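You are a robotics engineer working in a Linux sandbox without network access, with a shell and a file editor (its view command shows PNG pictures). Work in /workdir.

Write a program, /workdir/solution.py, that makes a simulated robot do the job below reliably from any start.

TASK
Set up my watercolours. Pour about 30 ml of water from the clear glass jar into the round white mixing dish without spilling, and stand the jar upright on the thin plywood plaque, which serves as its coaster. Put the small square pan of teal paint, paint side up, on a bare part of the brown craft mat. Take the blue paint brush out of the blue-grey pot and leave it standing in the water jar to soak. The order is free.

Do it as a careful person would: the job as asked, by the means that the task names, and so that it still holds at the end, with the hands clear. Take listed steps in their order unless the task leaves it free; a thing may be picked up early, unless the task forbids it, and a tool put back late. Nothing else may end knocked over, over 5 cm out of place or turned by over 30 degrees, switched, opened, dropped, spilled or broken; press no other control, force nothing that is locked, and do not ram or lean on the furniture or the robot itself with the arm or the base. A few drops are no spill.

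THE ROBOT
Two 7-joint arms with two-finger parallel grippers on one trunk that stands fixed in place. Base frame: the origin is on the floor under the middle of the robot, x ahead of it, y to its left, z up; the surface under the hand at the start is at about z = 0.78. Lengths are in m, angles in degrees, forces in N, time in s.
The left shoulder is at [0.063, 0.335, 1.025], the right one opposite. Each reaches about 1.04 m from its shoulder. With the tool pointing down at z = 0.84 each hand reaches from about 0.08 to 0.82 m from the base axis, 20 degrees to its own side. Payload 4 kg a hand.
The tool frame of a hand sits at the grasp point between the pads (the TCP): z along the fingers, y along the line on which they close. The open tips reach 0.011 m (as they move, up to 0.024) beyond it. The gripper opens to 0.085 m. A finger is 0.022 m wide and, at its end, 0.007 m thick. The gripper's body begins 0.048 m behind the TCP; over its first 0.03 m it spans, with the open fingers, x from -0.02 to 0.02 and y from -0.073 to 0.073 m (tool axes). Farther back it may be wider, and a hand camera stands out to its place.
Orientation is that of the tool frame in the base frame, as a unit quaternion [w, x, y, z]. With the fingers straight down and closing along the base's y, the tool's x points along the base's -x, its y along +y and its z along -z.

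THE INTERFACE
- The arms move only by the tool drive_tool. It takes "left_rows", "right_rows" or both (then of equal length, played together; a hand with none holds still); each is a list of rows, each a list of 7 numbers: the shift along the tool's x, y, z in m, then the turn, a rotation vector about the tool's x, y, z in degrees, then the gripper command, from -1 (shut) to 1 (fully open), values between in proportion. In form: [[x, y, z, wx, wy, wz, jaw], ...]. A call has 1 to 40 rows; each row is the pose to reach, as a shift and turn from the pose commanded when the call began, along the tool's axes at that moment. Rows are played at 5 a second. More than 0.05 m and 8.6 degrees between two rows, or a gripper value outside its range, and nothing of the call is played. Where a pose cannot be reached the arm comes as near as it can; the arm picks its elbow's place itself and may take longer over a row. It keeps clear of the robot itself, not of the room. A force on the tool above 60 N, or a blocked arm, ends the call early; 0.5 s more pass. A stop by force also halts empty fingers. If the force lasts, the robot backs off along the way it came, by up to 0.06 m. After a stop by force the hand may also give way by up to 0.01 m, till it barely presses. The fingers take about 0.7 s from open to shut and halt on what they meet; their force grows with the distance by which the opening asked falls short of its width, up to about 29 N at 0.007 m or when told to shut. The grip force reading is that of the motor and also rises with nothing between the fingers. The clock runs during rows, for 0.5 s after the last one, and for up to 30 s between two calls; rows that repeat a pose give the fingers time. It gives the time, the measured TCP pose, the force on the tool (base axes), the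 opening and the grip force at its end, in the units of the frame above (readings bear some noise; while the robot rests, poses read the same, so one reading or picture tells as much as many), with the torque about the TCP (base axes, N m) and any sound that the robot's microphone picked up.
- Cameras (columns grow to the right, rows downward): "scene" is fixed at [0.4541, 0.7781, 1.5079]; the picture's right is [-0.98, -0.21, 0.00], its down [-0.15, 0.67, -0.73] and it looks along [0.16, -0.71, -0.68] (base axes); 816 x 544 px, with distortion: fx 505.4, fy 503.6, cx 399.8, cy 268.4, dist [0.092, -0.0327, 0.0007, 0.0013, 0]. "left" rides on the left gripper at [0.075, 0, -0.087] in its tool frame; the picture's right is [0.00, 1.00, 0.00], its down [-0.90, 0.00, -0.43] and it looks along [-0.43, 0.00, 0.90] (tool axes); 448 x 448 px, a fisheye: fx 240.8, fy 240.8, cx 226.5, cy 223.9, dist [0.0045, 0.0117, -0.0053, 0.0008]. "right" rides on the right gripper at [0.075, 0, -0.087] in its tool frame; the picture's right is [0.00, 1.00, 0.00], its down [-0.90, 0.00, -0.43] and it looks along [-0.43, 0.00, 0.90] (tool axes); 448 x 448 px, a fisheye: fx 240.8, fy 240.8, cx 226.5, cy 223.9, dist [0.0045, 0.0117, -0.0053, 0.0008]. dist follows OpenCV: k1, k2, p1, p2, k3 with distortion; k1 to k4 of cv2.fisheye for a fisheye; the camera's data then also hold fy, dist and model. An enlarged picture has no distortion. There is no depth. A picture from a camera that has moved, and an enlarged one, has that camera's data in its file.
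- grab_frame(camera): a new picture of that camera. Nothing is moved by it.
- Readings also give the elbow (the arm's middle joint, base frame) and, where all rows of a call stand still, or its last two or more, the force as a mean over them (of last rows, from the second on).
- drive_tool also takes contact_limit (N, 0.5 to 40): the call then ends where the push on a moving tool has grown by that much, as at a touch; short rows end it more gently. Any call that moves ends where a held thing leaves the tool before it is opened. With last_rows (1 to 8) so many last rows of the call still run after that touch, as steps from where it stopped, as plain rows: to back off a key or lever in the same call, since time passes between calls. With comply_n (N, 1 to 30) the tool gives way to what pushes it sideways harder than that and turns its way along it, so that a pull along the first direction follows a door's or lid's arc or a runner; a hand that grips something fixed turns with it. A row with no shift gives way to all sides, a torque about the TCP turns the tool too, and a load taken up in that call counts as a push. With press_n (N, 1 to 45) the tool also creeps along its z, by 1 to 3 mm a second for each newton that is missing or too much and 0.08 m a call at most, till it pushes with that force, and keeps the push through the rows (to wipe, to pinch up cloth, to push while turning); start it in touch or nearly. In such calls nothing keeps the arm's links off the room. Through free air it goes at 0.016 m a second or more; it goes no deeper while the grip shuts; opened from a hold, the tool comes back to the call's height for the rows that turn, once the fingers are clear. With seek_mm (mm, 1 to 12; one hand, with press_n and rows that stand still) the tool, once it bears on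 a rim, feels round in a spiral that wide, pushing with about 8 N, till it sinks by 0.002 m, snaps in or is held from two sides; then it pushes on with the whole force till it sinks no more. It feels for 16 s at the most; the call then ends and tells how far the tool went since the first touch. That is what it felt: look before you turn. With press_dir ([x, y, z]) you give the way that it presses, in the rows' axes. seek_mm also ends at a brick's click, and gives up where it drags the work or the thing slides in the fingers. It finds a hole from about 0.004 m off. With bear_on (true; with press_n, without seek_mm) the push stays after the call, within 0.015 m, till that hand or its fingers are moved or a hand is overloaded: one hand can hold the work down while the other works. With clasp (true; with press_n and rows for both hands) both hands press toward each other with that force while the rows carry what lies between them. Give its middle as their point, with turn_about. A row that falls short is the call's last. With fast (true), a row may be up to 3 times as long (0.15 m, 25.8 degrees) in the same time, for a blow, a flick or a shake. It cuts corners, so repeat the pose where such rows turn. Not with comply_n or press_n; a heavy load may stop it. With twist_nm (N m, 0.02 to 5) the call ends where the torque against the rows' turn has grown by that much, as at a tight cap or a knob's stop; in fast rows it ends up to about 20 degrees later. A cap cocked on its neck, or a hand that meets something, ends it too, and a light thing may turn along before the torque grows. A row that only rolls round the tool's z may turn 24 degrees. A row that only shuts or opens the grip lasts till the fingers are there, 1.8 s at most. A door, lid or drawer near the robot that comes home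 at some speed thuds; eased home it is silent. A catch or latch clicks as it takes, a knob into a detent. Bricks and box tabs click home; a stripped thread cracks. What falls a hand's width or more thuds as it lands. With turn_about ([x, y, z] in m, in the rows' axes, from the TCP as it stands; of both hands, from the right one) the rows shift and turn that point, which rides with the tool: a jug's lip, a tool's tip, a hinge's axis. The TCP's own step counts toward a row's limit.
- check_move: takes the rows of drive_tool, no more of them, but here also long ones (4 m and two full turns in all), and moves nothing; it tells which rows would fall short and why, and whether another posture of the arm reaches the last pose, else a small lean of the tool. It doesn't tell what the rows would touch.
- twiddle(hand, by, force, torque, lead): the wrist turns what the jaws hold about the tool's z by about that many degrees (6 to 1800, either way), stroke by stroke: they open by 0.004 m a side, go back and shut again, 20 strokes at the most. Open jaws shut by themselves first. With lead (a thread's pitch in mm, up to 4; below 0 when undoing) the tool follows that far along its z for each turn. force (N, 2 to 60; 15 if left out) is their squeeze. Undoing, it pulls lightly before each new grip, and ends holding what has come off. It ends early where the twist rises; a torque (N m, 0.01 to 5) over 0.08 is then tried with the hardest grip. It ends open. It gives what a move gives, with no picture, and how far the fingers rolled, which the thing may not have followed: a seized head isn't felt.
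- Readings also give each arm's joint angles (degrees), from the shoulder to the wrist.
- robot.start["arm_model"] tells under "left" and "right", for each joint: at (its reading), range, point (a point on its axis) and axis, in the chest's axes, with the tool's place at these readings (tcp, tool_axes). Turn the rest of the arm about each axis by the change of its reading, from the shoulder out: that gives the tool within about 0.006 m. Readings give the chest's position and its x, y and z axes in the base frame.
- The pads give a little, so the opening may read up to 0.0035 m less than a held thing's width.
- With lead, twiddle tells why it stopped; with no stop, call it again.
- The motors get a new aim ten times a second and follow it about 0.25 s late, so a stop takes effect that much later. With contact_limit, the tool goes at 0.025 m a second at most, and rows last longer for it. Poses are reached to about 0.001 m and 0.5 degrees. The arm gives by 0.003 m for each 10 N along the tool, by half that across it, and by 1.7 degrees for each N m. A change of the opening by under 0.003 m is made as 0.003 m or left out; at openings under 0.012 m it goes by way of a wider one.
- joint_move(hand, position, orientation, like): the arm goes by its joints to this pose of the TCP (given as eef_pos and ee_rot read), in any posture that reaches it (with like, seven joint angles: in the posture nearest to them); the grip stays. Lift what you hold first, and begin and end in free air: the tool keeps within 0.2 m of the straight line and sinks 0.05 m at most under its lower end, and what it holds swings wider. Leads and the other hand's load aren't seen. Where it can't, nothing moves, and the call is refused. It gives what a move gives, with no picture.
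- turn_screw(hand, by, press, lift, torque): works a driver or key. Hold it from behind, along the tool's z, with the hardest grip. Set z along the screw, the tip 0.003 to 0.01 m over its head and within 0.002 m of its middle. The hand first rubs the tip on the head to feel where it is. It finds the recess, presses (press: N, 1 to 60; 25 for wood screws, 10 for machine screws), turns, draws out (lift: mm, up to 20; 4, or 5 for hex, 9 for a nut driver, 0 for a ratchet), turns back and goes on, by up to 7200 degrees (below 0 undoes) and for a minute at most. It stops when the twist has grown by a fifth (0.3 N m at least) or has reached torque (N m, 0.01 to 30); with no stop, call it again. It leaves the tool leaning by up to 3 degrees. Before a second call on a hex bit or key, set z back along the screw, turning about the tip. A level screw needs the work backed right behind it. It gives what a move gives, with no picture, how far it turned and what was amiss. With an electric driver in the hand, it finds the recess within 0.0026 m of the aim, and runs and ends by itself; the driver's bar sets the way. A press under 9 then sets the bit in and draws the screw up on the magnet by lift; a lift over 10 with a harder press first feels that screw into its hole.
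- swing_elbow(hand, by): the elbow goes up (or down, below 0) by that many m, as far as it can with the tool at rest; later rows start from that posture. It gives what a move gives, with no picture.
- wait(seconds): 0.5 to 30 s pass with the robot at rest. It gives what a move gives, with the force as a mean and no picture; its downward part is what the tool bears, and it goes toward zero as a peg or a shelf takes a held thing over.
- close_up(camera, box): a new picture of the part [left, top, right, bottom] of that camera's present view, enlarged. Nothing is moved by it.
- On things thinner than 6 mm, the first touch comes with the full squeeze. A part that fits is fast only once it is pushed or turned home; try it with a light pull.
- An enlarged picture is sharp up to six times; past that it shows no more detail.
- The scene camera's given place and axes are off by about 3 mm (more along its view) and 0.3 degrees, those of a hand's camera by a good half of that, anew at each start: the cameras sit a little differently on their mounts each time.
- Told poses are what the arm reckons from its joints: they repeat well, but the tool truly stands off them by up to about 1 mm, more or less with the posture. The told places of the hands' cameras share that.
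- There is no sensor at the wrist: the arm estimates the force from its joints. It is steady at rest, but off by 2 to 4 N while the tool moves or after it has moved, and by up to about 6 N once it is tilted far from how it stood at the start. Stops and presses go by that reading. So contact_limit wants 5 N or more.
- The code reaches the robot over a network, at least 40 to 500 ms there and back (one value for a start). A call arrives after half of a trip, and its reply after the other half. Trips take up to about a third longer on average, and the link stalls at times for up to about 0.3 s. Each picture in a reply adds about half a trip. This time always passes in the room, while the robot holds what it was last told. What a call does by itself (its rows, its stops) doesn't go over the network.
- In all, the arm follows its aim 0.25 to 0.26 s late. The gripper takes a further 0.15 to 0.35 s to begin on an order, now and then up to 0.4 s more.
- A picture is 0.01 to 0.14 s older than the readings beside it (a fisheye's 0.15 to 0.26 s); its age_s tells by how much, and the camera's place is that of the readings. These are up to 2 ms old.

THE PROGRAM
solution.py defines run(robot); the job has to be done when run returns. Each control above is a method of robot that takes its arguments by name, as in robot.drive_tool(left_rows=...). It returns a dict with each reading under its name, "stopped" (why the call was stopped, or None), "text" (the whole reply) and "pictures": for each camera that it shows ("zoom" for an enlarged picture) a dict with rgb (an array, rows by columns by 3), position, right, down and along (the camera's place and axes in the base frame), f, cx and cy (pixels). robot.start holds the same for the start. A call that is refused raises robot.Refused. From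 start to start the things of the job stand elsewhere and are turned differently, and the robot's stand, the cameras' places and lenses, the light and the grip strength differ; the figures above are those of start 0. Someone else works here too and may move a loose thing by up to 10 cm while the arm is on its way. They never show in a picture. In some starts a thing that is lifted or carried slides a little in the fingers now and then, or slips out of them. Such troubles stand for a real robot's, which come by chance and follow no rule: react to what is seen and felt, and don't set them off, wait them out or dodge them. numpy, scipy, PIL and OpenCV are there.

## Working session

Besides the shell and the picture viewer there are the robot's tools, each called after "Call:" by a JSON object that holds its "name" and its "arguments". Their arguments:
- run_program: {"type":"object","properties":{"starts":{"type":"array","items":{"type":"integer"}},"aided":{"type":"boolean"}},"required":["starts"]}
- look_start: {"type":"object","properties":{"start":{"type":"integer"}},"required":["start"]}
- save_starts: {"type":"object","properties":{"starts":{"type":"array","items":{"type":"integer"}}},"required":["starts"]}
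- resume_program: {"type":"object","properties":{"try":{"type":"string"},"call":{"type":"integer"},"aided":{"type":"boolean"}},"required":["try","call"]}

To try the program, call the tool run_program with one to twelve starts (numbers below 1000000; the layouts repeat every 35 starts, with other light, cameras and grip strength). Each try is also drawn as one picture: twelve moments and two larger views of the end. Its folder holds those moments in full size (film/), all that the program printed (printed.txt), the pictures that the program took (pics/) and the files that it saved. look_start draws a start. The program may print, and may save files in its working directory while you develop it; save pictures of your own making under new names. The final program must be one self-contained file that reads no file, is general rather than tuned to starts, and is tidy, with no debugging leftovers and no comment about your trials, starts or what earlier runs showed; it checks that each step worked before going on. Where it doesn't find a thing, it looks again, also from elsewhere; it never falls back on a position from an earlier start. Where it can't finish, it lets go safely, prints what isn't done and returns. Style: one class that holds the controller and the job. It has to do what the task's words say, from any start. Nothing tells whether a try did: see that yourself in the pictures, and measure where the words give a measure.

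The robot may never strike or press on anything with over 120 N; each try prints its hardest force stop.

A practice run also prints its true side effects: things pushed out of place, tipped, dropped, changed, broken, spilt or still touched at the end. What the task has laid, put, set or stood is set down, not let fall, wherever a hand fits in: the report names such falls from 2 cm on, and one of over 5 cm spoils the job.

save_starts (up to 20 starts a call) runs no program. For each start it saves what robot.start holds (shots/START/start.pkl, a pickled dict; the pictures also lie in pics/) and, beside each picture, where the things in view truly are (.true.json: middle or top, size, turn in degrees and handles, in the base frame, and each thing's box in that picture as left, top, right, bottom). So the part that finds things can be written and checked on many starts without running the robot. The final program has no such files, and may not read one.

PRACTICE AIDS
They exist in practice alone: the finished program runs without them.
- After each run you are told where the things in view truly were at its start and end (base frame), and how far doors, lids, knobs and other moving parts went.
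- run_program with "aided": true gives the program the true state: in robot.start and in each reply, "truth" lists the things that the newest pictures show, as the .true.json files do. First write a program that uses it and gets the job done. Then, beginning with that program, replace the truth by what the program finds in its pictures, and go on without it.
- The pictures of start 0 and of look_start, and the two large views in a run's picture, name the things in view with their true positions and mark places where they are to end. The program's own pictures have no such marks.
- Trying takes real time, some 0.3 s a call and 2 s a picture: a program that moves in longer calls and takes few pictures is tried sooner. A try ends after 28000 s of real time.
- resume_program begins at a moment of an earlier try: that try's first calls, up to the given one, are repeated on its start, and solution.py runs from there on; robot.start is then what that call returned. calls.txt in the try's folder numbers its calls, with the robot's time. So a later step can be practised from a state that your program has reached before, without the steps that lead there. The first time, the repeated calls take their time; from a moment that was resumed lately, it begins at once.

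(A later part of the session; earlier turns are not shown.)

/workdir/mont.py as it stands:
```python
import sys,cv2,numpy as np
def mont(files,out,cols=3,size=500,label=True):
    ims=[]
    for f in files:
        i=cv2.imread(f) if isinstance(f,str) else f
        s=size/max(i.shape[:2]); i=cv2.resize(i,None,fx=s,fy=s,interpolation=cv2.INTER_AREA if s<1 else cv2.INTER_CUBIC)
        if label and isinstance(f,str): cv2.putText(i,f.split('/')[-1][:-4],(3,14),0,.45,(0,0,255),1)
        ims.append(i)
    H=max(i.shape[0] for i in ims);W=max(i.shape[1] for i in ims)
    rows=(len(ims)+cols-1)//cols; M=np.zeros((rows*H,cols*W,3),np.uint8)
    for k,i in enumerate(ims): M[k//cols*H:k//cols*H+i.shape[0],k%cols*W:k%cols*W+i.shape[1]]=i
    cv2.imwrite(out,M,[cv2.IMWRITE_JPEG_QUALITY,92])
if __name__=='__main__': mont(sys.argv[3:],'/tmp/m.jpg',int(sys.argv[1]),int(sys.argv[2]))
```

View /tmp/m.jpg

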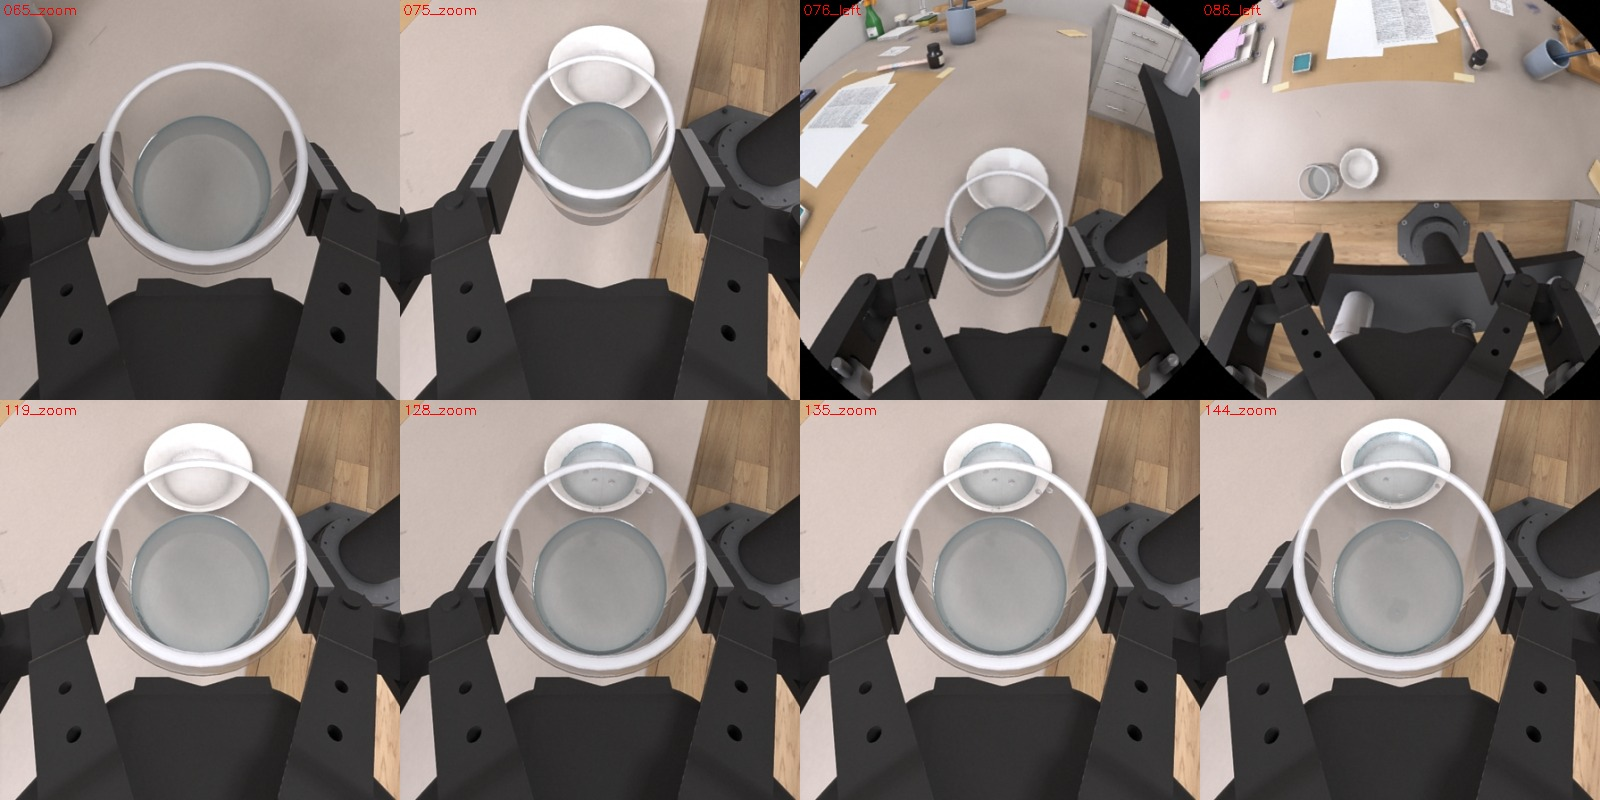

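Call:
{"name": "run_program", "arguments": {"starts": [1027,1028,1029,1030,1031,1032,1033,1034,1035,1036,1037,1038]}}

```text
start 1027: the program ran to its end; ended at 266 s after 131 calls; force stops 0; side effects: none; picture: runs/029_start1027/film.png
truly, at the start (base frame, m): water jar middle [0.532, 0.116, 0.827], turned -85.0 degrees; mixing dish middle [0.429, 0.207, 0.793], turned -87.0 degrees; front plaque face top [0.584, -0.322, 0.784], turned -44.0 degrees; paint pan middle [0.475, 0.374, 0.787], turned 33.0 degrees; craft mat top [0.85, 0.28, 0.78], turned -90.0 degrees; paint brush middle [0.743, -0.184, 0.88], turned -90.0 degrees; water jar top [0.532, 0.116, 0.786], turned -85.0 degrees; plywood plaque middle [0.584, -0.322, 0.782], turned -47.0 degrees; brush pot middle [0.743, -0.158, 0.832], turned -90.0 degrees; ink bottle cap middle [0.718, 0.021, 0.829], turned -140.0 degrees; ink bottle middle [0.718, 0.021, 0.806], turned -140.0 degrees
truly, at the end (base frame, m): water jar middle [0.585, -0.321, 0.831], turned -84.0 degrees; mixing dish middle [0.429, 0.207, 0.793], turned -87.0 degrees; front plaque face top [0.583, -0.322, 0.784], turned -44.0 degrees; paint pan middle [0.725, 0.444, 0.788], turned 0.0 degrees; craft mat top [0.85, 0.28, 0.78], turned -90.0 degrees; paint brush middle [0.582, -0.343, 0.878], turned -143.0 degrees; water jar top [0.585, -0.321, 0.79], turned -84.0 degrees; plywood plaque middle [0.583, -0.322, 0.782], turned -47.0 degrees
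truly, parts that move: embossing folder turns from 0 (shut) to 97 (open) degrees: -0 at the start, -0 to -0 on the way, -0 at the end; press carriage slides from 0 (shut) to 265 (open) mm: -0 at the start, -0 to -0 on the way, -0 at the end; press crank turns from 0 (shut) to 360 (open) degrees: -0 at the start, -0 to -0 on the way, -0 at the end; press platen slides from 0 (shut) to 41 (open) mm: 0 at the start, 0 to 0 on the way, 0 at the end; screw handle turns from 0 (shut) to 360 (open) degrees: 0 at the start, 0 to 0 on the way, 0 at the end
Done; 29 ml went into the dish.

start 1028: the program ran to its end; ended at 256 s after 127 calls; force stops 0; side effects: none; picture: runs/029_start1028/film.png
truly, at the start (base frame, m): water jar middle [0.544, -0.061, 0.827], turned 105.0 degrees; mixing dish middle [0.404, 0.196, 0.793], turned 60.0 degrees; front plaque face top [0.489, -0.463, 0.784], turned 71.0 degrees; paint pan middle [0.529, 0.333, 0.787], turned -65.0 degrees; craft mat top [0.8, 0.23, 0.78], turned -90.0 degrees; paint brush middle [0.693, -0.234, 0.88], turned -90.0 degrees; water jar top [0.544, -0.061, 0.786], turned 105.0 degrees; brush pot middle [0.693, -0.208, 0.832], turned -90.0 degrees; plywood plaque middle [0.489, -0.463, 0.782], turned 68.0 degrees; ink bottle cap middle [0.668, -0.029, 0.829], turned -140.0 degrees; ink bottle middle [0.668, -0.029, 0.806], turned -140.0 degrees; screw handle middle [0.805, -0.506, 1.001], turned to 0.0 degrees (shut 0.0, open 360.0); press platen middle [0.805, -0.49, 0.859], slid to 0.0 (shut 0.0, open 0.041)
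truly, at the end (base frame, m): water jar middle [0.492, -0.467, 0.831], turned 116.0 degrees; mixing dish middle [0.404, 0.196, 0.793], turned 60.0 degrees; front plaque face top [0.489, -0.463, 0.784], turned 71.0 degrees; paint pan middle [0.679, 0.396, 0.788], turned -90.0 degrees; craft mat top [0.8, 0.23, 0.78], turned -90.0 degrees; paint brush middle [0.482, -0.488, 0.878], turned -137.0 degrees; water jar top [0.492, -0.467, 0.79], turned 116.0 degrees; brush pot middle [0.693, -0.208, 0.832], turned -90.0 degrees; ink bottle cap middle [0.668, -0.029, 0.829], turned -140.0 degrees
truly, parts that move: screw handle turns from 0 (shut) to 360 (open) degrees: 0 at the start, 0 to 0 on the way, 0 at the end; press platen slides from 0 (shut) to 41 (open) mm: 0 at the start, 0 to 0 on the way, 0 at the end; embossing folder turns from 0 (shut) to 97 (open) degrees: -0 at the start, -0 to -0 on the way, -0 at the end; press carriage slides from 0 (shut) to 265 (open) mm: -0 at the start, -0 to -0 on the way, -0 at the end
Done; 27 ml went into the dish.

start 1029: the program ran to its end; ended at 457 s after 262 calls; force stops 0; side effects: none; picture: runs/029_start1029/film.png
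truly, at the start (base frame, m): water jar middle [0.463, -0.142, 0.827], turned 24.0 degrees; mixing dish middle [0.593, 0.134, 0.793], turned -12.0 degrees; front plaque face top [0.601, -0.191, 0.784], turned 153.0 degrees; paint pan middle [0.516, 0.397, 0.787], turned -173.0 degrees; craft mat top [0.85, 0.23, 0.78], turned -90.0 degrees; paint brush middle [0.743, -0.234, 0.88], turned -90.0 degrees; water jar top [0.463, -0.142, 0.786], turned 24.0 degrees; plywood plaque middle [0.601, -0.191, 0.782], turned 150.0 degrees; ink bottle cap middle [0.718, -0.029, 0.829], turned -140.0 degrees; ink bottle middle [0.718, -0.029, 0.806], turned -140.0 degrees; brush pot middle [0.743, -0.208, 0.832], turned -90.0 degrees; white journal card middle [0.831, 0.259, 0.781], its own corners [[0.732, 0.333, 0.781], [0.726, 0.194, 0.781], [0.929, 0.185, 0.781], [0.935, 0.324, 0.781]], 100% lying open; dictionary page middle [0.857, 0.152, 0.781], its own corners [[0.747, 0.215, 0.781], [0.768, 0.061, 0.783], [0.967, 0.09, 0.783], [0.947, 0.242, 0.781]], 100% lying open; marker middle [0.813, -0.021, 0.787], turned -73.0 degrees
truly, at the end (base frame, m): water jar middle [0.605, -0.191, 0.831], turned 37.0 degrees; mixing dish middle [0.6, 0.115, 0.793], turned -8.0 degrees; front plaque face top [0.601, -0.192, 0.784], turned 153.0 degrees; paint pan middle [0.723, 0.395, 0.788], turned 176.0 degrees; craft mat top [0.85, 0.23, 0.78], turned -90.0 degrees; paint brush middle [0.591, -0.209, 0.878], turned -120.0 degrees; water jar top [0.605, -0.191, 0.79], turned 37.0 degrees; plywood plaque middle [0.601, -0.192, 0.782], turned 150.0 degrees
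truly, parts that move: embossing folder turns from 0 (shut) to 97 (open) degrees: -0 at the start, -0 to -0 on the way, -0 at the end; press carriage slides from 0 (shut) to 265 (open) mm: -0 at the start, -0 to -0 on the way, -0 at the end; press crank turns from 0 (shut) to 360 (open) degrees: -0 at the start, -0 to -0 on the way, -0 at the end; press platen slides from 0 (shut) to 41 (open) mm: 0 at the start, 0 to 0 on the way, 0 at the end; screw handle turns from 0 (shut) to 360 (open) degrees: 0 at the start, 0 to 0 on the way, 0 at the end
Trouble: the left hand was stopped: stopped in row 5 (left hand): the held thing left the tool; the commanded pose is now the measured one.
Trouble: the left hand was stopped: stopped in row 16 (left hand): the held thing left the tool; the commanded pose is now the measured one.
Trouble: the jar has slid too far in the fingers to pour from.
Trouble: the left hand was stopped: stopped in row 14 (left hand): the held thing left the tool; the commanded pose is now the measured one.
Trouble: the left hand was stopped: stopped in row 17 (left hand): the held thing left the tool; the commanded pose is now the measured one.
Done; 32 ml went into the dish.

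start 1030: the program ran to its end; ended at 255 s after 136 calls; force stops 0; side effects: none; picture: runs/029_start1030/film.png
truly, at the start (base frame, m): water jar middle [0.428, -0.133, 0.827], turned -151.0 degrees; mixing dish middle [0.537, 0.174, 0.793], turned -85.0 degrees; front plaque face top [0.484, -0.391, 0.784], turned -175.0 degrees; paint pan middle [0.383, 0.283, 0.787], turned -121.0 degrees; craft mat top [0.8, 0.28, 0.78], turned -90.0 degrees; paint brush middle [0.693, -0.184, 0.88], turned -90.0 degrees; water jar top [0.428, -0.133, 0.786], turned -151.0 degrees; ink bottle cap middle [0.668, 0.021, 0.829], turned -140.0 degrees; ink bottle middle [0.668, 0.021, 0.806], turned -140.0 degrees; plywood plaque middle [0.484, -0.391, 0.782], turned -178.0 degrees; marker middle [0.763, 0.029, 0.787], turned -73.0 degrees; brush pot middle [0.693, -0.158, 0.832], turned -90.0 degrees
truly, at the end (base frame, m): water jar middle [0.486, -0.383, 0.831], turned -130.0 degrees; mixing dish middle [0.537, 0.174, 0.793], turned -85.0 degrees; front plaque face top [0.483, -0.39, 0.784], turned -175.0 degrees; paint pan middle [0.687, 0.444, 0.788], turned -90.0 degrees; craft mat top [0.8, 0.28, 0.78], turned -90.0 degrees; paint brush middle [0.48, -0.406, 0.878], turned -147.0 degrees; water jar top [0.486, -0.383, 0.79], turned -130.0 degrees; plywood plaque middle [0.483, -0.39, 0.782], turned -178.0 degrees; brush pot middle [0.693, -0.158, 0.832], turned -90.0 degrees; ink bottle cap middle [0.668, 0.021, 0.829], turned -140.0 degrees
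truly, parts that move: screw handle turns from 0 (shut) to 360 (open) degrees: 0 at the start, 0 to 0 on the way, 0 at the end; embossing folder turns from 0 (shut) to 97 (open) degrees: -0 at the start, -0 to -0 on the way, -0 at the end; press carriage slides from 0 (shut) to 265 (open) mm: -0 at the start, -0 to -0 on the way, -0 at the end; press platen slides from 0 (shut) to 41 (open) mm: 0 at the start, 0 to 0 on the way, 0 at the end
Done; 25 ml went into the dish.

start 1031: the program ran to its end; ended at 251 s after 126 calls; force stops 0; side effects: none; picture: runs/029_start1031/film.png
truly, at the start (base frame, m): water jar middle [0.447, -0.033, 0.827], turned -4.0 degrees; mixing dish middle [0.411, 0.191, 0.793], turned 88.0 degrees; front plaque face top [0.348, -0.15, 0.784], turned -13.0 degrees; paint pan middle [0.515, 0.327, 0.787], turned -175.0 degrees; craft mat top [0.75, 0.33, 0.78], turned -90.0 degrees; paint brush middle [0.643, -0.134, 0.88], turned -90.0 degrees; water jar top [0.447, -0.033, 0.786], turned -4.0 degrees; plywood plaque middle [0.348, -0.15, 0.782], turned -16.0 degrees; brush pot middle [0.643, -0.108, 0.832], turned -90.0 degrees; ink bottle cap middle [0.618, 0.071, 0.829], turned -140.0 degrees; ink bottle middle [0.618, 0.071, 0.806], turned -140.0 degrees; screw handle middle [0.755, -0.406, 1.001], turned to 0.0 degrees (shut 0.0, open 360.0); marker middle [0.713, 0.079, 0.787], turned -73.0 degrees; press platen middle [0.755, -0.39, 0.859], slid to 0.0 (shut 0.0, open 0.041)
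truly, at the end (base frame, m): water jar middle [0.345, -0.15, 0.831], turned -20.0 degrees; mixing dish middle [0.411, 0.191, 0.793], turned 88.0 degrees; front plaque face top [0.348, -0.15, 0.784], turned -13.0 degrees; paint pan middle [0.664, 0.491, 0.788], turned 180.0 degrees; craft mat top [0.75, 0.33, 0.78], turned -90.0 degrees; paint brush middle [0.345, -0.172, 0.878], turned -107.0 degrees; water jar top [0.345, -0.15, 0.79], turned -20.0 degrees; plywood plaque middle [0.348, -0.15, 0.782], turned -16.0 degrees; ink bottle cap middle [0.618, 0.071, 0.829], turned -140.0 degrees; brush pot middle [0.643, -0.108, 0.832], turned -90.0 degrees; screw handle middle [0.755, -0.406, 1.001], turned to 0.0 degrees (shut 0.0, open 360.0); ink bottle middle [0.618, 0.071, 0.806], turned -140.0 degrees
truly, parts that move: screw handle turns from 0 (shut) to 360 (open) degrees: 0 at the start, 0 to 0 on the way, 0 at the end; press platen slides from 0 (shut) to 41 (open) mm: 0 at the start, 0 to 0 on the way, 0 at the end; embossing folder turns from 0 (shut) to 97 (open) degrees: -0 at the start, -0 to -0 on the way, -0 at the end; press carriage slides from 0 (shut) to 265 (open) mm: -0 at the start, -0 to -0 on the way, -0 at the end
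Done; 29 ml went into the dish.

start 1032: the program ran to its end; ended at 227 s after 126 calls; force stops 0; side effects: none; picture: runs/029_start1032/film.png
truly, at the start (base frame, m): water jar middle [0.378, -0.182, 0.827], turned -176.0 degrees; mixing dish middle [0.478, 0.024, 0.793], turned 58.0 degrees; front plaque face top [0.571, -0.149, 0.784], turned 49.0 degrees; paint pan middle [0.458, 0.36, 0.787], turned -155.0 degrees; craft mat top [0.8, 0.33, 0.78], turned -90.0 degrees; paint brush middle [0.693, -0.133, 0.88], turned -90.0 degrees; water jar top [0.378, -0.182, 0.786], turned -176.0 degrees; ink bottle cap middle [0.668, 0.072, 0.829], turned -140.0 degrees; plywood plaque middle [0.571, -0.149, 0.782], turned 46.0 degrees; ink bottle middle [0.668, 0.072, 0.806], turned -140.0 degrees; brush pot middle [0.693, -0.108, 0.832], turned -90.0 degrees; marker middle [0.763, 0.079, 0.787], turned -73.0 degrees; white journal card middle [0.781, 0.359, 0.781], its own corners [[0.682, 0.433, 0.781], [0.676, 0.294, 0.781], [0.879, 0.285, 0.781], [0.885, 0.425, 0.781]], 100% lying open; dictionary page middle [0.807, 0.252, 0.781], its own corners [[0.697, 0.315, 0.781], [0.718, 0.161, 0.783], [0.917, 0.19, 0.783], [0.897, 0.342, 0.781]], 100% lying open
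truly, at the end (base frame, m): water jar middle [0.572, -0.147, 0.831], turned -145.0 degrees; mixing dish middle [0.478, 0.024, 0.793], turned 58.0 degrees; front plaque face top [0.571, -0.149, 0.784], turned 49.0 degrees; paint pan middle [0.676, 0.491, 0.788], turned 180.0 degrees; craft mat top [0.8, 0.33, 0.78], turned -90.0 degrees; paint brush middle [0.562, -0.167, 0.878], turned -133.0 degrees; water jar top [0.572, -0.147, 0.79], turned -145.0 degrees; plywood plaque middle [0.571, -0.149, 0.782], turned 46.0 degrees; ink bottle cap middle [0.668, 0.072, 0.829], turned -140.0 degrees; brush pot middle [0.693, -0.108, 0.832], turned -90.0 degrees
truly, parts that move: screw handle turns from 0 (shut) to 360 (open) degrees: 0 at the start, 0 to 0 on the way, 0 at the end; embossing folder turns from 0 (shut) to 97 (open) degrees: -0 at the start, -0 to -0 on the way, -0 at the end; press carriage slides from 0 (shut) to 265 (open) mm: -0 at the start, -0 to -0 on the way, -0 at the end; press platen slides from 0 (shut) to 41 (open) mm: 0 at the start, 0 to 0 on the way, 0 at the end
Done; 30 ml went into the dish.

start 1033: the program ran to its end; ended at 235 s after 127 calls; force stops 0; side effects: none; picture: runs/029_start1033/film.png
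truly, at the start (base frame, m): water jar middle [0.387, 0.056, 0.827], turned -149.0 degrees; mixing dish middle [0.369, 0.378, 0.793], turned -101.0 degrees; front plaque face top [0.433, -0.324, 0.784], turned 63.0 degrees; paint pan middle [0.517, 0.503, 0.787], turned 172.0 degrees; craft mat top [0.75, 0.33, 0.78], turned -90.0 degrees; paint brush middle [0.643, -0.134, 0.88], turned -90.0 degrees; water jar top [0.387, 0.056, 0.786], turned -149.0 degrees; brush pot middle [0.643, -0.108, 0.832], turned -90.0 degrees; ink bottle cap middle [0.618, 0.071, 0.829], turned -140.0 degrees; ink bottle middle [0.618, 0.071, 0.806], turned -140.0 degrees; plywood plaque middle [0.433, -0.324, 0.782], turned 60.0 degrees; marker middle [0.713, 0.079, 0.787], turned -73.0 degrees; screw handle middle [0.755, -0.406, 1.001], turned to 0.0 degrees (shut 0.0, open 360.0)
truly, at the end (base frame, m): water jar middle [0.439, -0.324, 0.831], turned -115.0 degrees; mixing dish middle [0.369, 0.378, 0.793], turned -101.0 degrees; front plaque face top [0.433, -0.324, 0.784], turned 63.0 degrees; paint pan middle [0.664, 0.5, 0.788], turned -180.0 degrees; craft mat top [0.75, 0.33, 0.78], turned -90.0 degrees; paint brush middle [0.429, -0.345, 0.877], turned -122.0 degrees; water jar top [0.439, -0.324, 0.79], turned -115.0 degrees; plywood plaque middle [0.433, -0.324, 0.782], turned 60.0 degrees; ink bottle cap middle [0.618, 0.071, 0.829], turned -140.0 degrees; brush pot middle [0.643, -0.108, 0.832], turned -90.0 degrees; screw handle middle [0.755, -0.406, 1.001], turned to 0.0 degrees (shut 0.0, open 360.0); ink bottle middle [0.618, 0.071, 0.806], turned -140.0 degrees
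truly, parts that move: screw handle turns from 0 (shut) to 360 (open) degrees: 0 at the start, 0 to 0 on the way, 0 at the end; embossing folder turns from 0 (shut) to 97 (open) degrees: -0 at the start, -0 to -0 on the way, -0 at the end; press carriage slides from 0 (shut) to 265 (open) mm: -0 at the start, -0 to -0 on the way, -0 at the end; press platen slides from 0 (shut) to 41 (open) mm: 0 at the start, 0 to 0 on the way, 0 at the end
Done; 28 ml went into the dish.

start 1034: the program ran to its end; ended at 235 s after 127 calls; force stops 0; side effects: none; picture: runs/029_start1034/film.png
truly, at the start (base frame, m): water jar middle [0.427, -0.176, 0.827], turned 78.0 degrees; mixing dish middle [0.451, 0.123, 0.793], turned -172.0 degrees; front plaque face top [0.444, -0.314, 0.784], turned 106.0 degrees; paint pan middle [0.408, 0.393, 0.787], turned -53.0 degrees; craft mat top [0.8, 0.28, 0.78], turned -90.0 degrees; paint brush middle [0.693, -0.184, 0.88], turned -90.0 degrees; water jar top [0.427, -0.176, 0.786], turned 78.0 degrees; ink bottle cap middle [0.668, 0.021, 0.829], turned -140.0 degrees; ink bottle middle [0.668, 0.021, 0.806], turned -140.0 degrees; plywood plaque middle [0.444, -0.314, 0.782], turned 103.0 degrees; white journal card middle [0.781, 0.309, 0.781], its own corners [[0.682, 0.383, 0.781], [0.676, 0.244, 0.781], [0.879, 0.235, 0.781], [0.885, 0.374, 0.781]], 100% lying open; dictionary page middle [0.807, 0.202, 0.781], its own corners [[0.697, 0.265, 0.781], [0.718, 0.111, 0.783], [0.917, 0.14, 0.783], [0.897, 0.292, 0.781]], 100% lying open; brush pot middle [0.693, -0.158, 0.832], turned -90.0 degrees; marker middle [0.763, 0.029, 0.787], turned -73.0 degrees; cream card panel middle [0.821, 0.14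, 0.781], its own corners [[0.724, 0.152, 0.781], [0.775, 0.053, 0.781], [0.919, 0.127, 0.781], [0.868, 0.226, 0.781]], 100% lying open
truly, at the end (base frame, m): water jar middle [0.443, -0.314, 0.831], turned 94.0 degrees; mixing dish middle [0.451, 0.123, 0.793], turned -172.0 degrees; front plaque face top [0.444, -0.314, 0.784], turned 106.0 degrees; paint pan middle [0.68, 0.444, 0.788], turned -90.0 degrees; craft mat top [0.8, 0.28, 0.78], turned -90.0 degrees; paint brush middle [0.439, -0.337, 0.878], turned -130.0 degrees; water jar top [0.443, -0.314, 0.79], turned 94.0 degrees; plywood plaque middle [0.444, -0.314, 0.782], turned 103.0 degrees; brush pot middle [0.693, -0.158, 0.832], turned -90.0 degrees; ink bottle cap middle [0.668, 0.021, 0.829], turned -140.0 degrees
truly, parts that move: screw handle turns from 0 (shut) to 360 (open) degrees: 0 at the start, 0 to 0 on the way, 0 at the end; embossing folder turns from 0 (shut) to 97 (open) degrees: -0 at the start, -0 to -0 on the way, -0 at the end; press carriage slides from 0 (shut) to 265 (open) mm: -0 at the start, -0 to -0 on the way, -0 at the end; press platen slides from 0 (shut) to 41 (open) mm: 0 at the start, 0 to 0 on the way, 0 at the end
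Done; 29 ml went into the dish.

start 1035: the program ran to its end; ended at 239 s after 132 calls; force stops 0; side effects: none; picture: runs/029_start1035/film.png
truly, at the start (base frame, m): water jar middle [0.338, 0.194, 0.827], turned 1.0 degrees; mixing dish middle [0.346, 0.023, 0.793], turned 94.0 degrees; front plaque face top [0.35, -0.096, 0.784], turned 62.0 degrees; paint pan middle [0.302, 0.32, 0.787], turned -78.0 degrees; craft mat top [0.75, 0.33, 0.78], turned -90.0 degrees; paint brush middle [0.643, -0.134, 0.88], turned -90.0 degrees; water jar top [0.338, 0.194, 0.786], turned 1.0 degrees; plywood plaque middle [0.35, -0.096, 0.782], turned 59.0 degrees; brush pot middle [0.643, -0.108, 0.832], turned -90.0 degrees; ink bottle cap middle [0.618, 0.071, 0.829], turned -140.0 degrees; ink bottle middle [0.618, 0.071, 0.806], turned -140.0 degrees; white journal card middle [0.731, 0.359, 0.781], its own corners [[0.632, 0.433, 0.781], [0.626, 0.294, 0.781], [0.829, 0.285, 0.781], [0.835, 0.424, 0.781]], 100% lying open; dictionary page middle [0.757, 0.252, 0.781], its own corners [[0.647, 0.315, 0.781], [0.668, 0.161, 0.783], [0.867, 0.19, 0.783], [0.847, 0.342, 0.781]], 100% lying open; screw handle middle [0.755, -0.406, 1.001], turned to 0.0 degrees (shut 0.0, open 360.0); marker middle [0.713, 0.079, 0.787], turned -73.0 degrees; cream card panel middle [0.771, 0.19, 0.781], its own corners [[0.674, 0.202, 0.781], [0.725, 0.103, 0.781], [0.869, 0.178, 0.781], [0.818, 0.276, 0.781]], 100% lying open
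truly, at the end (base frame, m): water jar middle [0.354, -0.093, 0.831], turned 9.0 degrees; mixing dish middle [0.346, 0.023, 0.793], turned 94.0 degrees; front plaque face top [0.349, -0.096, 0.784], turned 62.0 degrees; paint pan middle [0.688, 0.49, 0.788], turned -89.0 degrees; craft mat top [0.75, 0.33, 0.78], turned -90.0 degrees; paint brush middle [0.362, -0.115, 0.878], turned -111.0 degrees; water jar top [0.354, -0.093, 0.79], turned 9.0 degrees; plywood plaque middle [0.349, -0.096, 0.782], turned 59.0 degrees; ink bottle cap middle [0.618, 0.071, 0.829], turned -140.0 degrees; brush pot middle [0.643, -0.108, 0.832], turned -90.0 degrees; screw handle middle [0.755, -0.406, 1.001], turned to 0.0 degrees (shut 0.0, open 360.0); ink bottle middle [0.618, 0.071, 0.806], turned -140.0 degrees
truly, parts that move: screw handle turns from 0 (shut) to 360 (open) degrees: 0 at the start, 0 to 0 on the way, 0 at the end; embossing folder turns from 0 (shut) to 97 (open) degrees: -0 at the start, -0 to -0 on the way, -0 at the end; press carriage slides from 0 (shut) to 265 (open) mm: -0 at the start, -0 to -0 on the way, -0 at the end; press platen slides from 0 (shut) to 41 (open) mm: 0 at the start, 0 to 0 on the way, 0 at the end
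Done; 28 ml went into the dish.

start 1036: the program ran to its end; ended at 270 s after 126 calls; force stops 0; side effects: none; picture: runs/029_start1036/film.png
truly, at the start (base frame, m): water jar middle [0.421, -0.112, 0.827], turned -164.0 degrees; mixing dish middle [0.34, 0.304, 0.793], turned 133.0 degrees; front plaque face top [0.511, -0.229, 0.784], turned -176.0 degrees; paint pan middle [0.306, 0.105, 0.787], turned 76.0 degrees; craft mat top [0.75, 0.33, 0.78], turned -90.0 degrees; paint brush middle [0.643, -0.134, 0.88], turned -90.0 degrees; water jar top [0.421, -0.112, 0.786], turned -164.0 degrees; plywood plaque middle [0.511, -0.229, 0.782], turned -179.0 degrees; brush pot middle [0.643, -0.108, 0.832], turned -90.0 degrees; ink bottle cap middle [0.618, 0.071, 0.829], turned -140.0 degrees; screw handle middle [0.755, -0.406, 1.001], turned to 0.0 degrees (shut 0.0, open 360.0); ink bottle middle [0.618, 0.071, 0.806], turned -140.0 degrees; press platen middle [0.755, -0.39, 0.859], slid to 0.0 (shut 0.0, open 0.041); marker middle [0.713, 0.079, 0.787], turned -73.0 degrees; marker cap middle [0.77, 0.097, 0.787], turned -73.0 degrees; cream card panel middle [0.771, 0.19, 0.781], its own corners [[0.674, 0.202, 0.781], [0.725, 0.103, 0.781], [0.869, 0.178, 0.781], [0.818, 0.276, 0.781]], 100% lying open
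truly, at the end (base frame, m): water jar middle [0.512, -0.23, 0.831], turned -150.0 degrees; mixing dish middle [0.34, 0.304, 0.793], turned 133.0 degrees; front plaque face top [0.511, -0.229, 0.784], turned -176.0 degrees; paint pan middle [0.689, 0.492, 0.788], turned 90.0 degrees; craft mat top [0.75, 0.33, 0.78], turned -90.0 degrees; paint brush middle [0.511, -0.252, 0.878], turned -112.0 degrees; water jar top [0.512, -0.23, 0.79], turned -150.0 degrees; plywood plaque middle [0.511, -0.229, 0.782], turned -179.0 degrees; ink bottle cap middle [0.618, 0.071, 0.829], turned -140.0 degrees; brush pot middle [0.643, -0.108, 0.832], turned -90.0 degrees; screw handle middle [0.755, -0.406, 1.001], turned to 0.0 degrees (shut 0.0, open 360.0); ink bottle middle [0.618, 0.071, 0.806], turned -140.0 degrees
truly, parts that move: screw handle turns from 0 (shut) to 360 (open) degrees: 0 at the start, 0 to 0 on the way, 0 at the end; press platen slides from 0 (shut) to 41 (open) mm: 0 at the start, 0 to 0 on the way, 0 at the end; embossing folder turns from 0 (shut) to 97 (open) degrees: -0 at the start, -0 to -0 on the way, -0 at the end; press carriage slides from 0 (shut) to 265 (open) mm: -0 at the start, -0 to -0 on the way, -0 at the end
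Done; 29 ml went into the dish.

start 1037: the program ran to its end; ended at 281 s after 150 calls; force stops 0; side effects: none; picture: runs/029_start1037/film.png
truly, at the start (base frame, m): water jar middle [0.495, -0.018, 0.827], turned -111.0 degrees; mixing dish middle [0.39, 0.271, 0.793], turned -17.0 degrees; front plaque face top [0.531, -0.188, 0.784], turned -126.0 degrees; paint pan middle [0.401, 0.378, 0.787], turned 171.0 degrees; craft mat top [0.8, 0.28, 0.78], turned -90.0 degrees; paint brush middle [0.693, -0.184, 0.88], turned -90.0 degrees; water jar top [0.495, -0.018, 0.786], turned -111.0 degrees; plywood plaque middle [0.531, -0.188, 0.782], turned -129.0 degrees; brush pot middle [0.693, -0.158, 0.832], turned -90.0 degrees; ink bottle cap middle [0.668, 0.021, 0.829], turned -140.0 degrees; ink bottle middle [0.668, 0.021, 0.806], turned -140.0 degrees; white journal card middle [0.781, 0.309, 0.781], its own corners [[0.682, 0.383, 0.781], [0.676, 0.244, 0.781], [0.879, 0.235, 0.781], [0.885, 0.374, 0.781]], 100% lying open
truly, at the end (base frame, m): water jar middle [0.534, -0.188, 0.831], turned -96.0 degrees; mixing dish middle [0.39, 0.271, 0.793], turned -17.0 degrees; front plaque face top [0.531, -0.188, 0.784], turned -126.0 degrees; paint pan middle [0.688, 0.451, 0.788], turned 90.0 degrees; craft mat top [0.8, 0.28, 0.78], turned -90.0 degrees; paint brush middle [0.541, -0.21, 0.878], turned -113.0 degrees; water jar top [0.534, -0.188, 0.79], turned -96.0 degrees; plywood plaque middle [0.531, -0.188, 0.782], turned -129.0 degrees; brush pot middle [0.693, -0.158, 0.832], turned -90.0 degrees; ink bottle cap middle [0.668, 0.021, 0.829], turned -140.0 degrees
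truly, parts that move: screw handle turns from 0 (shut) to 360 (open) degrees: 0 at the start, 0 to 0 on the way, 0 at the end; embossing folder turns from 0 (shut) to 97 (open) degrees: -0 at the start, -0 to -0 on the way, -0 at the end; press carriage slides from 0 (shut) to 265 (open) mm: -0 at the start, -0 to -0 on the way, -0 at the end; press platen slides from 0 (shut) to 41 (open) mm: 0 at the start, 0 to 0 on the way, 0 at the end
Done; 34 ml went into the dish.

start 1038: the program ran to its end; ended at 267 s after 126 calls; force stops 0; side effects: none; picture: runs/029_start1038/film.png
truly, at the start (base frame, m): water jar middle [0.548, 0.061, 0.827], turned -62.0 degrees; mixing dish middle [0.497, 0.323, 0.793], turned 115.0 degrees; front plaque face top [0.435, -0.178, 0.784], turned -86.0 degrees; paint pan middle [0.39, 0.363, 0.787], turned -19.0 degrees; craft mat top [0.8, 0.28, 0.78], turned -90.0 degrees; paint brush middle [0.693, -0.184, 0.88], turned -90.0 degrees; water jar top [0.548, 0.061, 0.786], turned -62.0 degrees; plywood plaque middle [0.435, -0.178, 0.782], turned -89.0 degrees; ink bottle cap middle [0.668, 0.021, 0.829], turned -140.0 degrees; brush pot middle [0.693, -0.158, 0.832], turned -90.0 degrees; ink bottle middle [0.668, 0.021, 0.806], turned -140.0 degrees; white journal card middle [0.781, 0.309, 0.781], its own corners [[0.682, 0.383, 0.781], [0.676, 0.244, 0.781], [0.879, 0.235, 0.781], [0.885, 0.374, 0.781]], 100% lying open; dictionary page middle [0.807, 0.202, 0.781], its own corners [[0.697, 0.265, 0.781], [0.718, 0.111, 0.783], [0.917, 0.14, 0.783], [0.897, 0.292, 0.781]], 100% lying open; burnisher middle [0.718, 0.555, 0.783], turned -3.0 degrees; marker middle [0.763, 0.029, 0.787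], turned -73.0 degrees
truly, at the end (base frame, m): water jar middle [0.436, -0.169, 0.831], turned -78.0 degrees; mixing dish middle [0.497, 0.323, 0.793], turned 115.0 degrees; front plaque face top [0.435, -0.178, 0.784], turned -86.0 degrees; paint pan middle [0.681, 0.444, 0.788], turned 0.0 degrees; craft mat top [0.8, 0.28, 0.78], turned -90.0 degrees; paint brush middle [0.436, -0.192, 0.878], turned -123.0 degrees; water jar top [0.436, -0.169, 0.79], turned -78.0 degrees; plywood plaque middle [0.435, -0.178, 0.782], turned -89.0 degrees; brush pot middle [0.693, -0.158, 0.832], turned -90.0 degrees; ink bottle cap middle [0.668, 0.021, 0.829], turned -140.0 degrees
truly, parts that move: screw handle turns from 0 (shut) to 360 (open) degrees: 0 at the start, 0 to 0 on the way, 0 at the end; embossing folder turns from 0 (shut) to 97 (open) degrees: -0 at the start, -0 to -0 on the way, -0 at the end; press carriage slides from 0 (shut) to 265 (open) mm: -0 at the start, -0 to -0 on the way, -0 at the end; press platen slides from 0 (shut) to 41 (open) mm: 0 at the start, 0 to 0 on the way, 0 at the end
Done; 29 ml went into the dish.
```

```bash
cd /workdir/runs/029_start1029/pics && ls *.png | tr '\n' ' '; cd /workdir; grep -h "survey plaque" runs/02[56]*/log.txt | sed 's/.*plaque//' | tr '\n' ';' | cut -c1-2500
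```

```text
000_left.png 000_right.png 000_scene.png 007_left.png 008_right.png 009_zoom.png 011_zoom.png 012_zoom.png 013_zoom.png 018_left.png 021_left.png 036_left.png 037_right.png 038_zoom.png 039_zoom.png 040_zoom.png 041_zoom.png 046_left.png 049_left.png 054_left.png 055_right.png 069_left.png 070_right.png 071_zoom.png 072_zoom.png 073_zoom.png 074_zoom.png 079_left.png 080_zoom.png 083_zoom.png 085_zoom.png 088_zoom.png 093_zoom.png 095_left.png 096_right.png 102_zoom.png 103_left.png 113_left.png 114_right.png 115_zoom.png 116_zoom.png 117_zoom.png 118_zoom.png 123_left.png 124_zoom.png 127_zoom.png 129_zoom.png 131_zoom.png 136_zoom.png 138_left.png 139_right.png 144_zoom.png 145_left.png 157_left.png 158_right.png 159_zoom.png 160_zoom.png 161_zoom.png 162_zoom.png 167_left.png 168_zoom.png 170_zoom.png 172_zoom.png 174_zoom.png 179_zoom.png 181_left.png 182_right.png 187_zoom.png 188_left.png 199_left.png 200_right.png 201_zoom.png 202_zoom.png 203_zoom.png 204_zoom.png 209_left.png 210_zoom.png 212_zoom.png 214_zoom.png 216_zoom.png 220_zoom.png 223_left.png 224_right.png 229_zoom.png 230_left.png 232_zoom.png 233_left.png 238_zoom.png 239_left.png 240_right.png 244_zoom.png 246_zoom.png 248_zoom.png 250_left.png 251_right.png 254_zoom.png 263_left.png 264_right.png 265_zoom.png 266_zoom.png 267_zoom.png 268_zoom.png 272_left.png 273_right.png 274_zoom.png 275_zoom.png 281_zoom.png 282_zoom.png 285_zoom.png 286_zoom.png 287_left.png 288_right.png 297_left.png 298_right.png 299_zoom.png 300_zoom.png 301_zoom.png 302_zoom.png  [2. 4.] 0.88; [2. 4.] 0.87; [2.9 7.9] 0.63; [2.9 7.9] 0.6; [1. 1.] 0.89; [1. 1.] 0.89; [-1.1  0.9] 0.66; [-1.1  0.9] 0.61; [2. 4.] 0.88; [4. 4.] 0.88; [3.9 3.9] 0.88; [1.9 3.9] 0.88; [1.9 3.9] 0.88; [3.8 3.8] 0.88; [3.8 3.8] 0.88; [1.8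 3.8] 0.65; [1.7 3.7] 0.53; [1. 0.] 0.9; [1. 2.] 0.89; [0.9 1.9] 0.89; [0.9 1.9] 0.89; [0.9 1.9] 0.89; [0.8 1.8] 0.61; [0.8 1.8] 0.52; [2. 1.] 0.83; [2. 1.] 0.83; [1.9 0.9] 0.61; [1.9 0.9] 0.55; [2. 3.] 0.87; [2. 3.] 0.87; [0.9 1.9] 0.65; [0.9 1.9] 0.56; [0. 0.] 0.9; [ 2. -0.] 0.89; [-0.1  0.9] 0.68; [-0.1  0.9] 0.62; [1. 0.] 0.86; [ 1. -0.] 0.85; [ 2.9 -0.1] 0.62; [ 2.9 -0.1] 0.56; [4. 0.] 0.82; [ 4. -0.] 0.81; [ 3.9 -0.1] 0.84; [ 3.9 -5.1] 0.58; [ 3.9 -5.1] 0.49; [5. 1.] 0.89; [5. 1.] 0.89; [2.9 0.9] 0.68; [2.9 0.9] 0.61; [0. 2.] 0.89; [-0.  2.] 0.89; [1.9 1.9] 0.64; [-0.1  1.9] 0.57; [0. 2.] 0.88; [-0.  4.] 0.88; [-1.1  1.9] 0.63; [-1.1  1.9] 0.54; [3. 1.] 0.87; [3. 1.] 0.87; [2.9 0.9] 0.87; [0.9 2.9] 0.68; [0.9 0.9] 0.62; [-1.  2.] 0.9; [-1.  2.] 0.9; [-1.1  1.9] 0.69; [-1.1  1.9] 0.64; [4. 4.] 0.88; [2. 4.] 0.88; [1.9 3.9] 0.64; [1.9 3.9] 0.55; [1. 0.] 0.89; [ 1. -0.] 0.89; [0.9 1.9] 0.89; [0.9 1.9] 0.89; [1.9 1.9] 0.63; [1.8 1.8] 0.56; [1. 0.] 0.86; [ 1. -0.] 0.86; [ 2.9 -0.1] 0.6; [ 2.9 -0.1] 0.54; [4. 0.] 0.81; [ 4. -0.] 0.82; [3.9 1.9] 0.82; [4.9 0.9] 0.78; [4.9 1.9] 0.6; [4.8 1.8] 0.57;
```

View /workdir/runs/029_start1029/film.png

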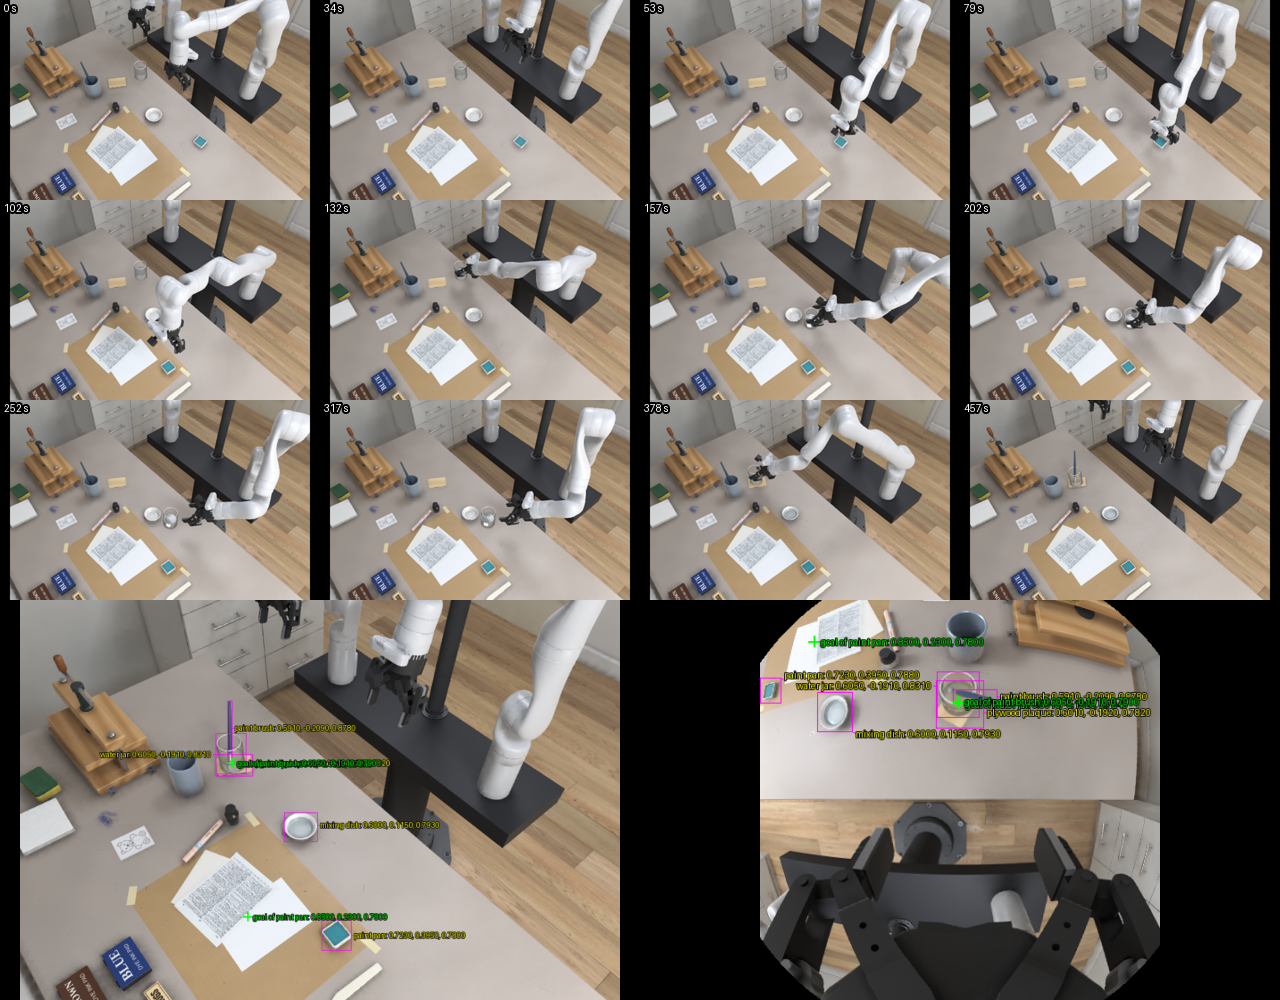

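```bash
cd /workdir/runs/029_start1029/pics && python3 /workdir/mont.py 4 380 102_zoom.png 144_zoom.png 157_left.png 168_zoom.png 187_zoom.png 199_left.png 210_zoom.png 238_zoom.png; sed -n 118,132p ../calls.txt | tr '\n' ';'; echo; sed -n 150,166p ../calls.txt | tr '\n' ';'
```

```text
118 212.2 s close_up;119 212.6 s grab_frame;120 216.5 s drive_tool;121 217.6 s drive_tool;122 222.0 s drive_tool;123 224.2 s drive_tool;124 226.1 s drive_tool;125 227.7 s drive_tool;126 233.3 s joint_move;127 237.7 s joint_move;128 237.7 s grab_frame;129 237.8 s grab_frame;130 239.6 s close_up;131 239.7 s close_up;132 240.4 s close_up;
150 269.8 s grab_frame;151 269.9 s grab_frame;152 270.6 s check_move;153 272.0 s drive_tool;154 274.2 s drive_tool;155 277.7 s wait;156 277.8 s close_up;157 278.1 s grab_frame;158 282.3 s drive_tool;159 283.5 s drive_tool;160 287.9 s drive_tool;161 290.0 s drive_tool;162 292.0 s drive_tool;163 293.6 s drive_tool;164 298.8 s joint_move;165 303.2 s joint_move;166 303.3 s grab_frame;
```

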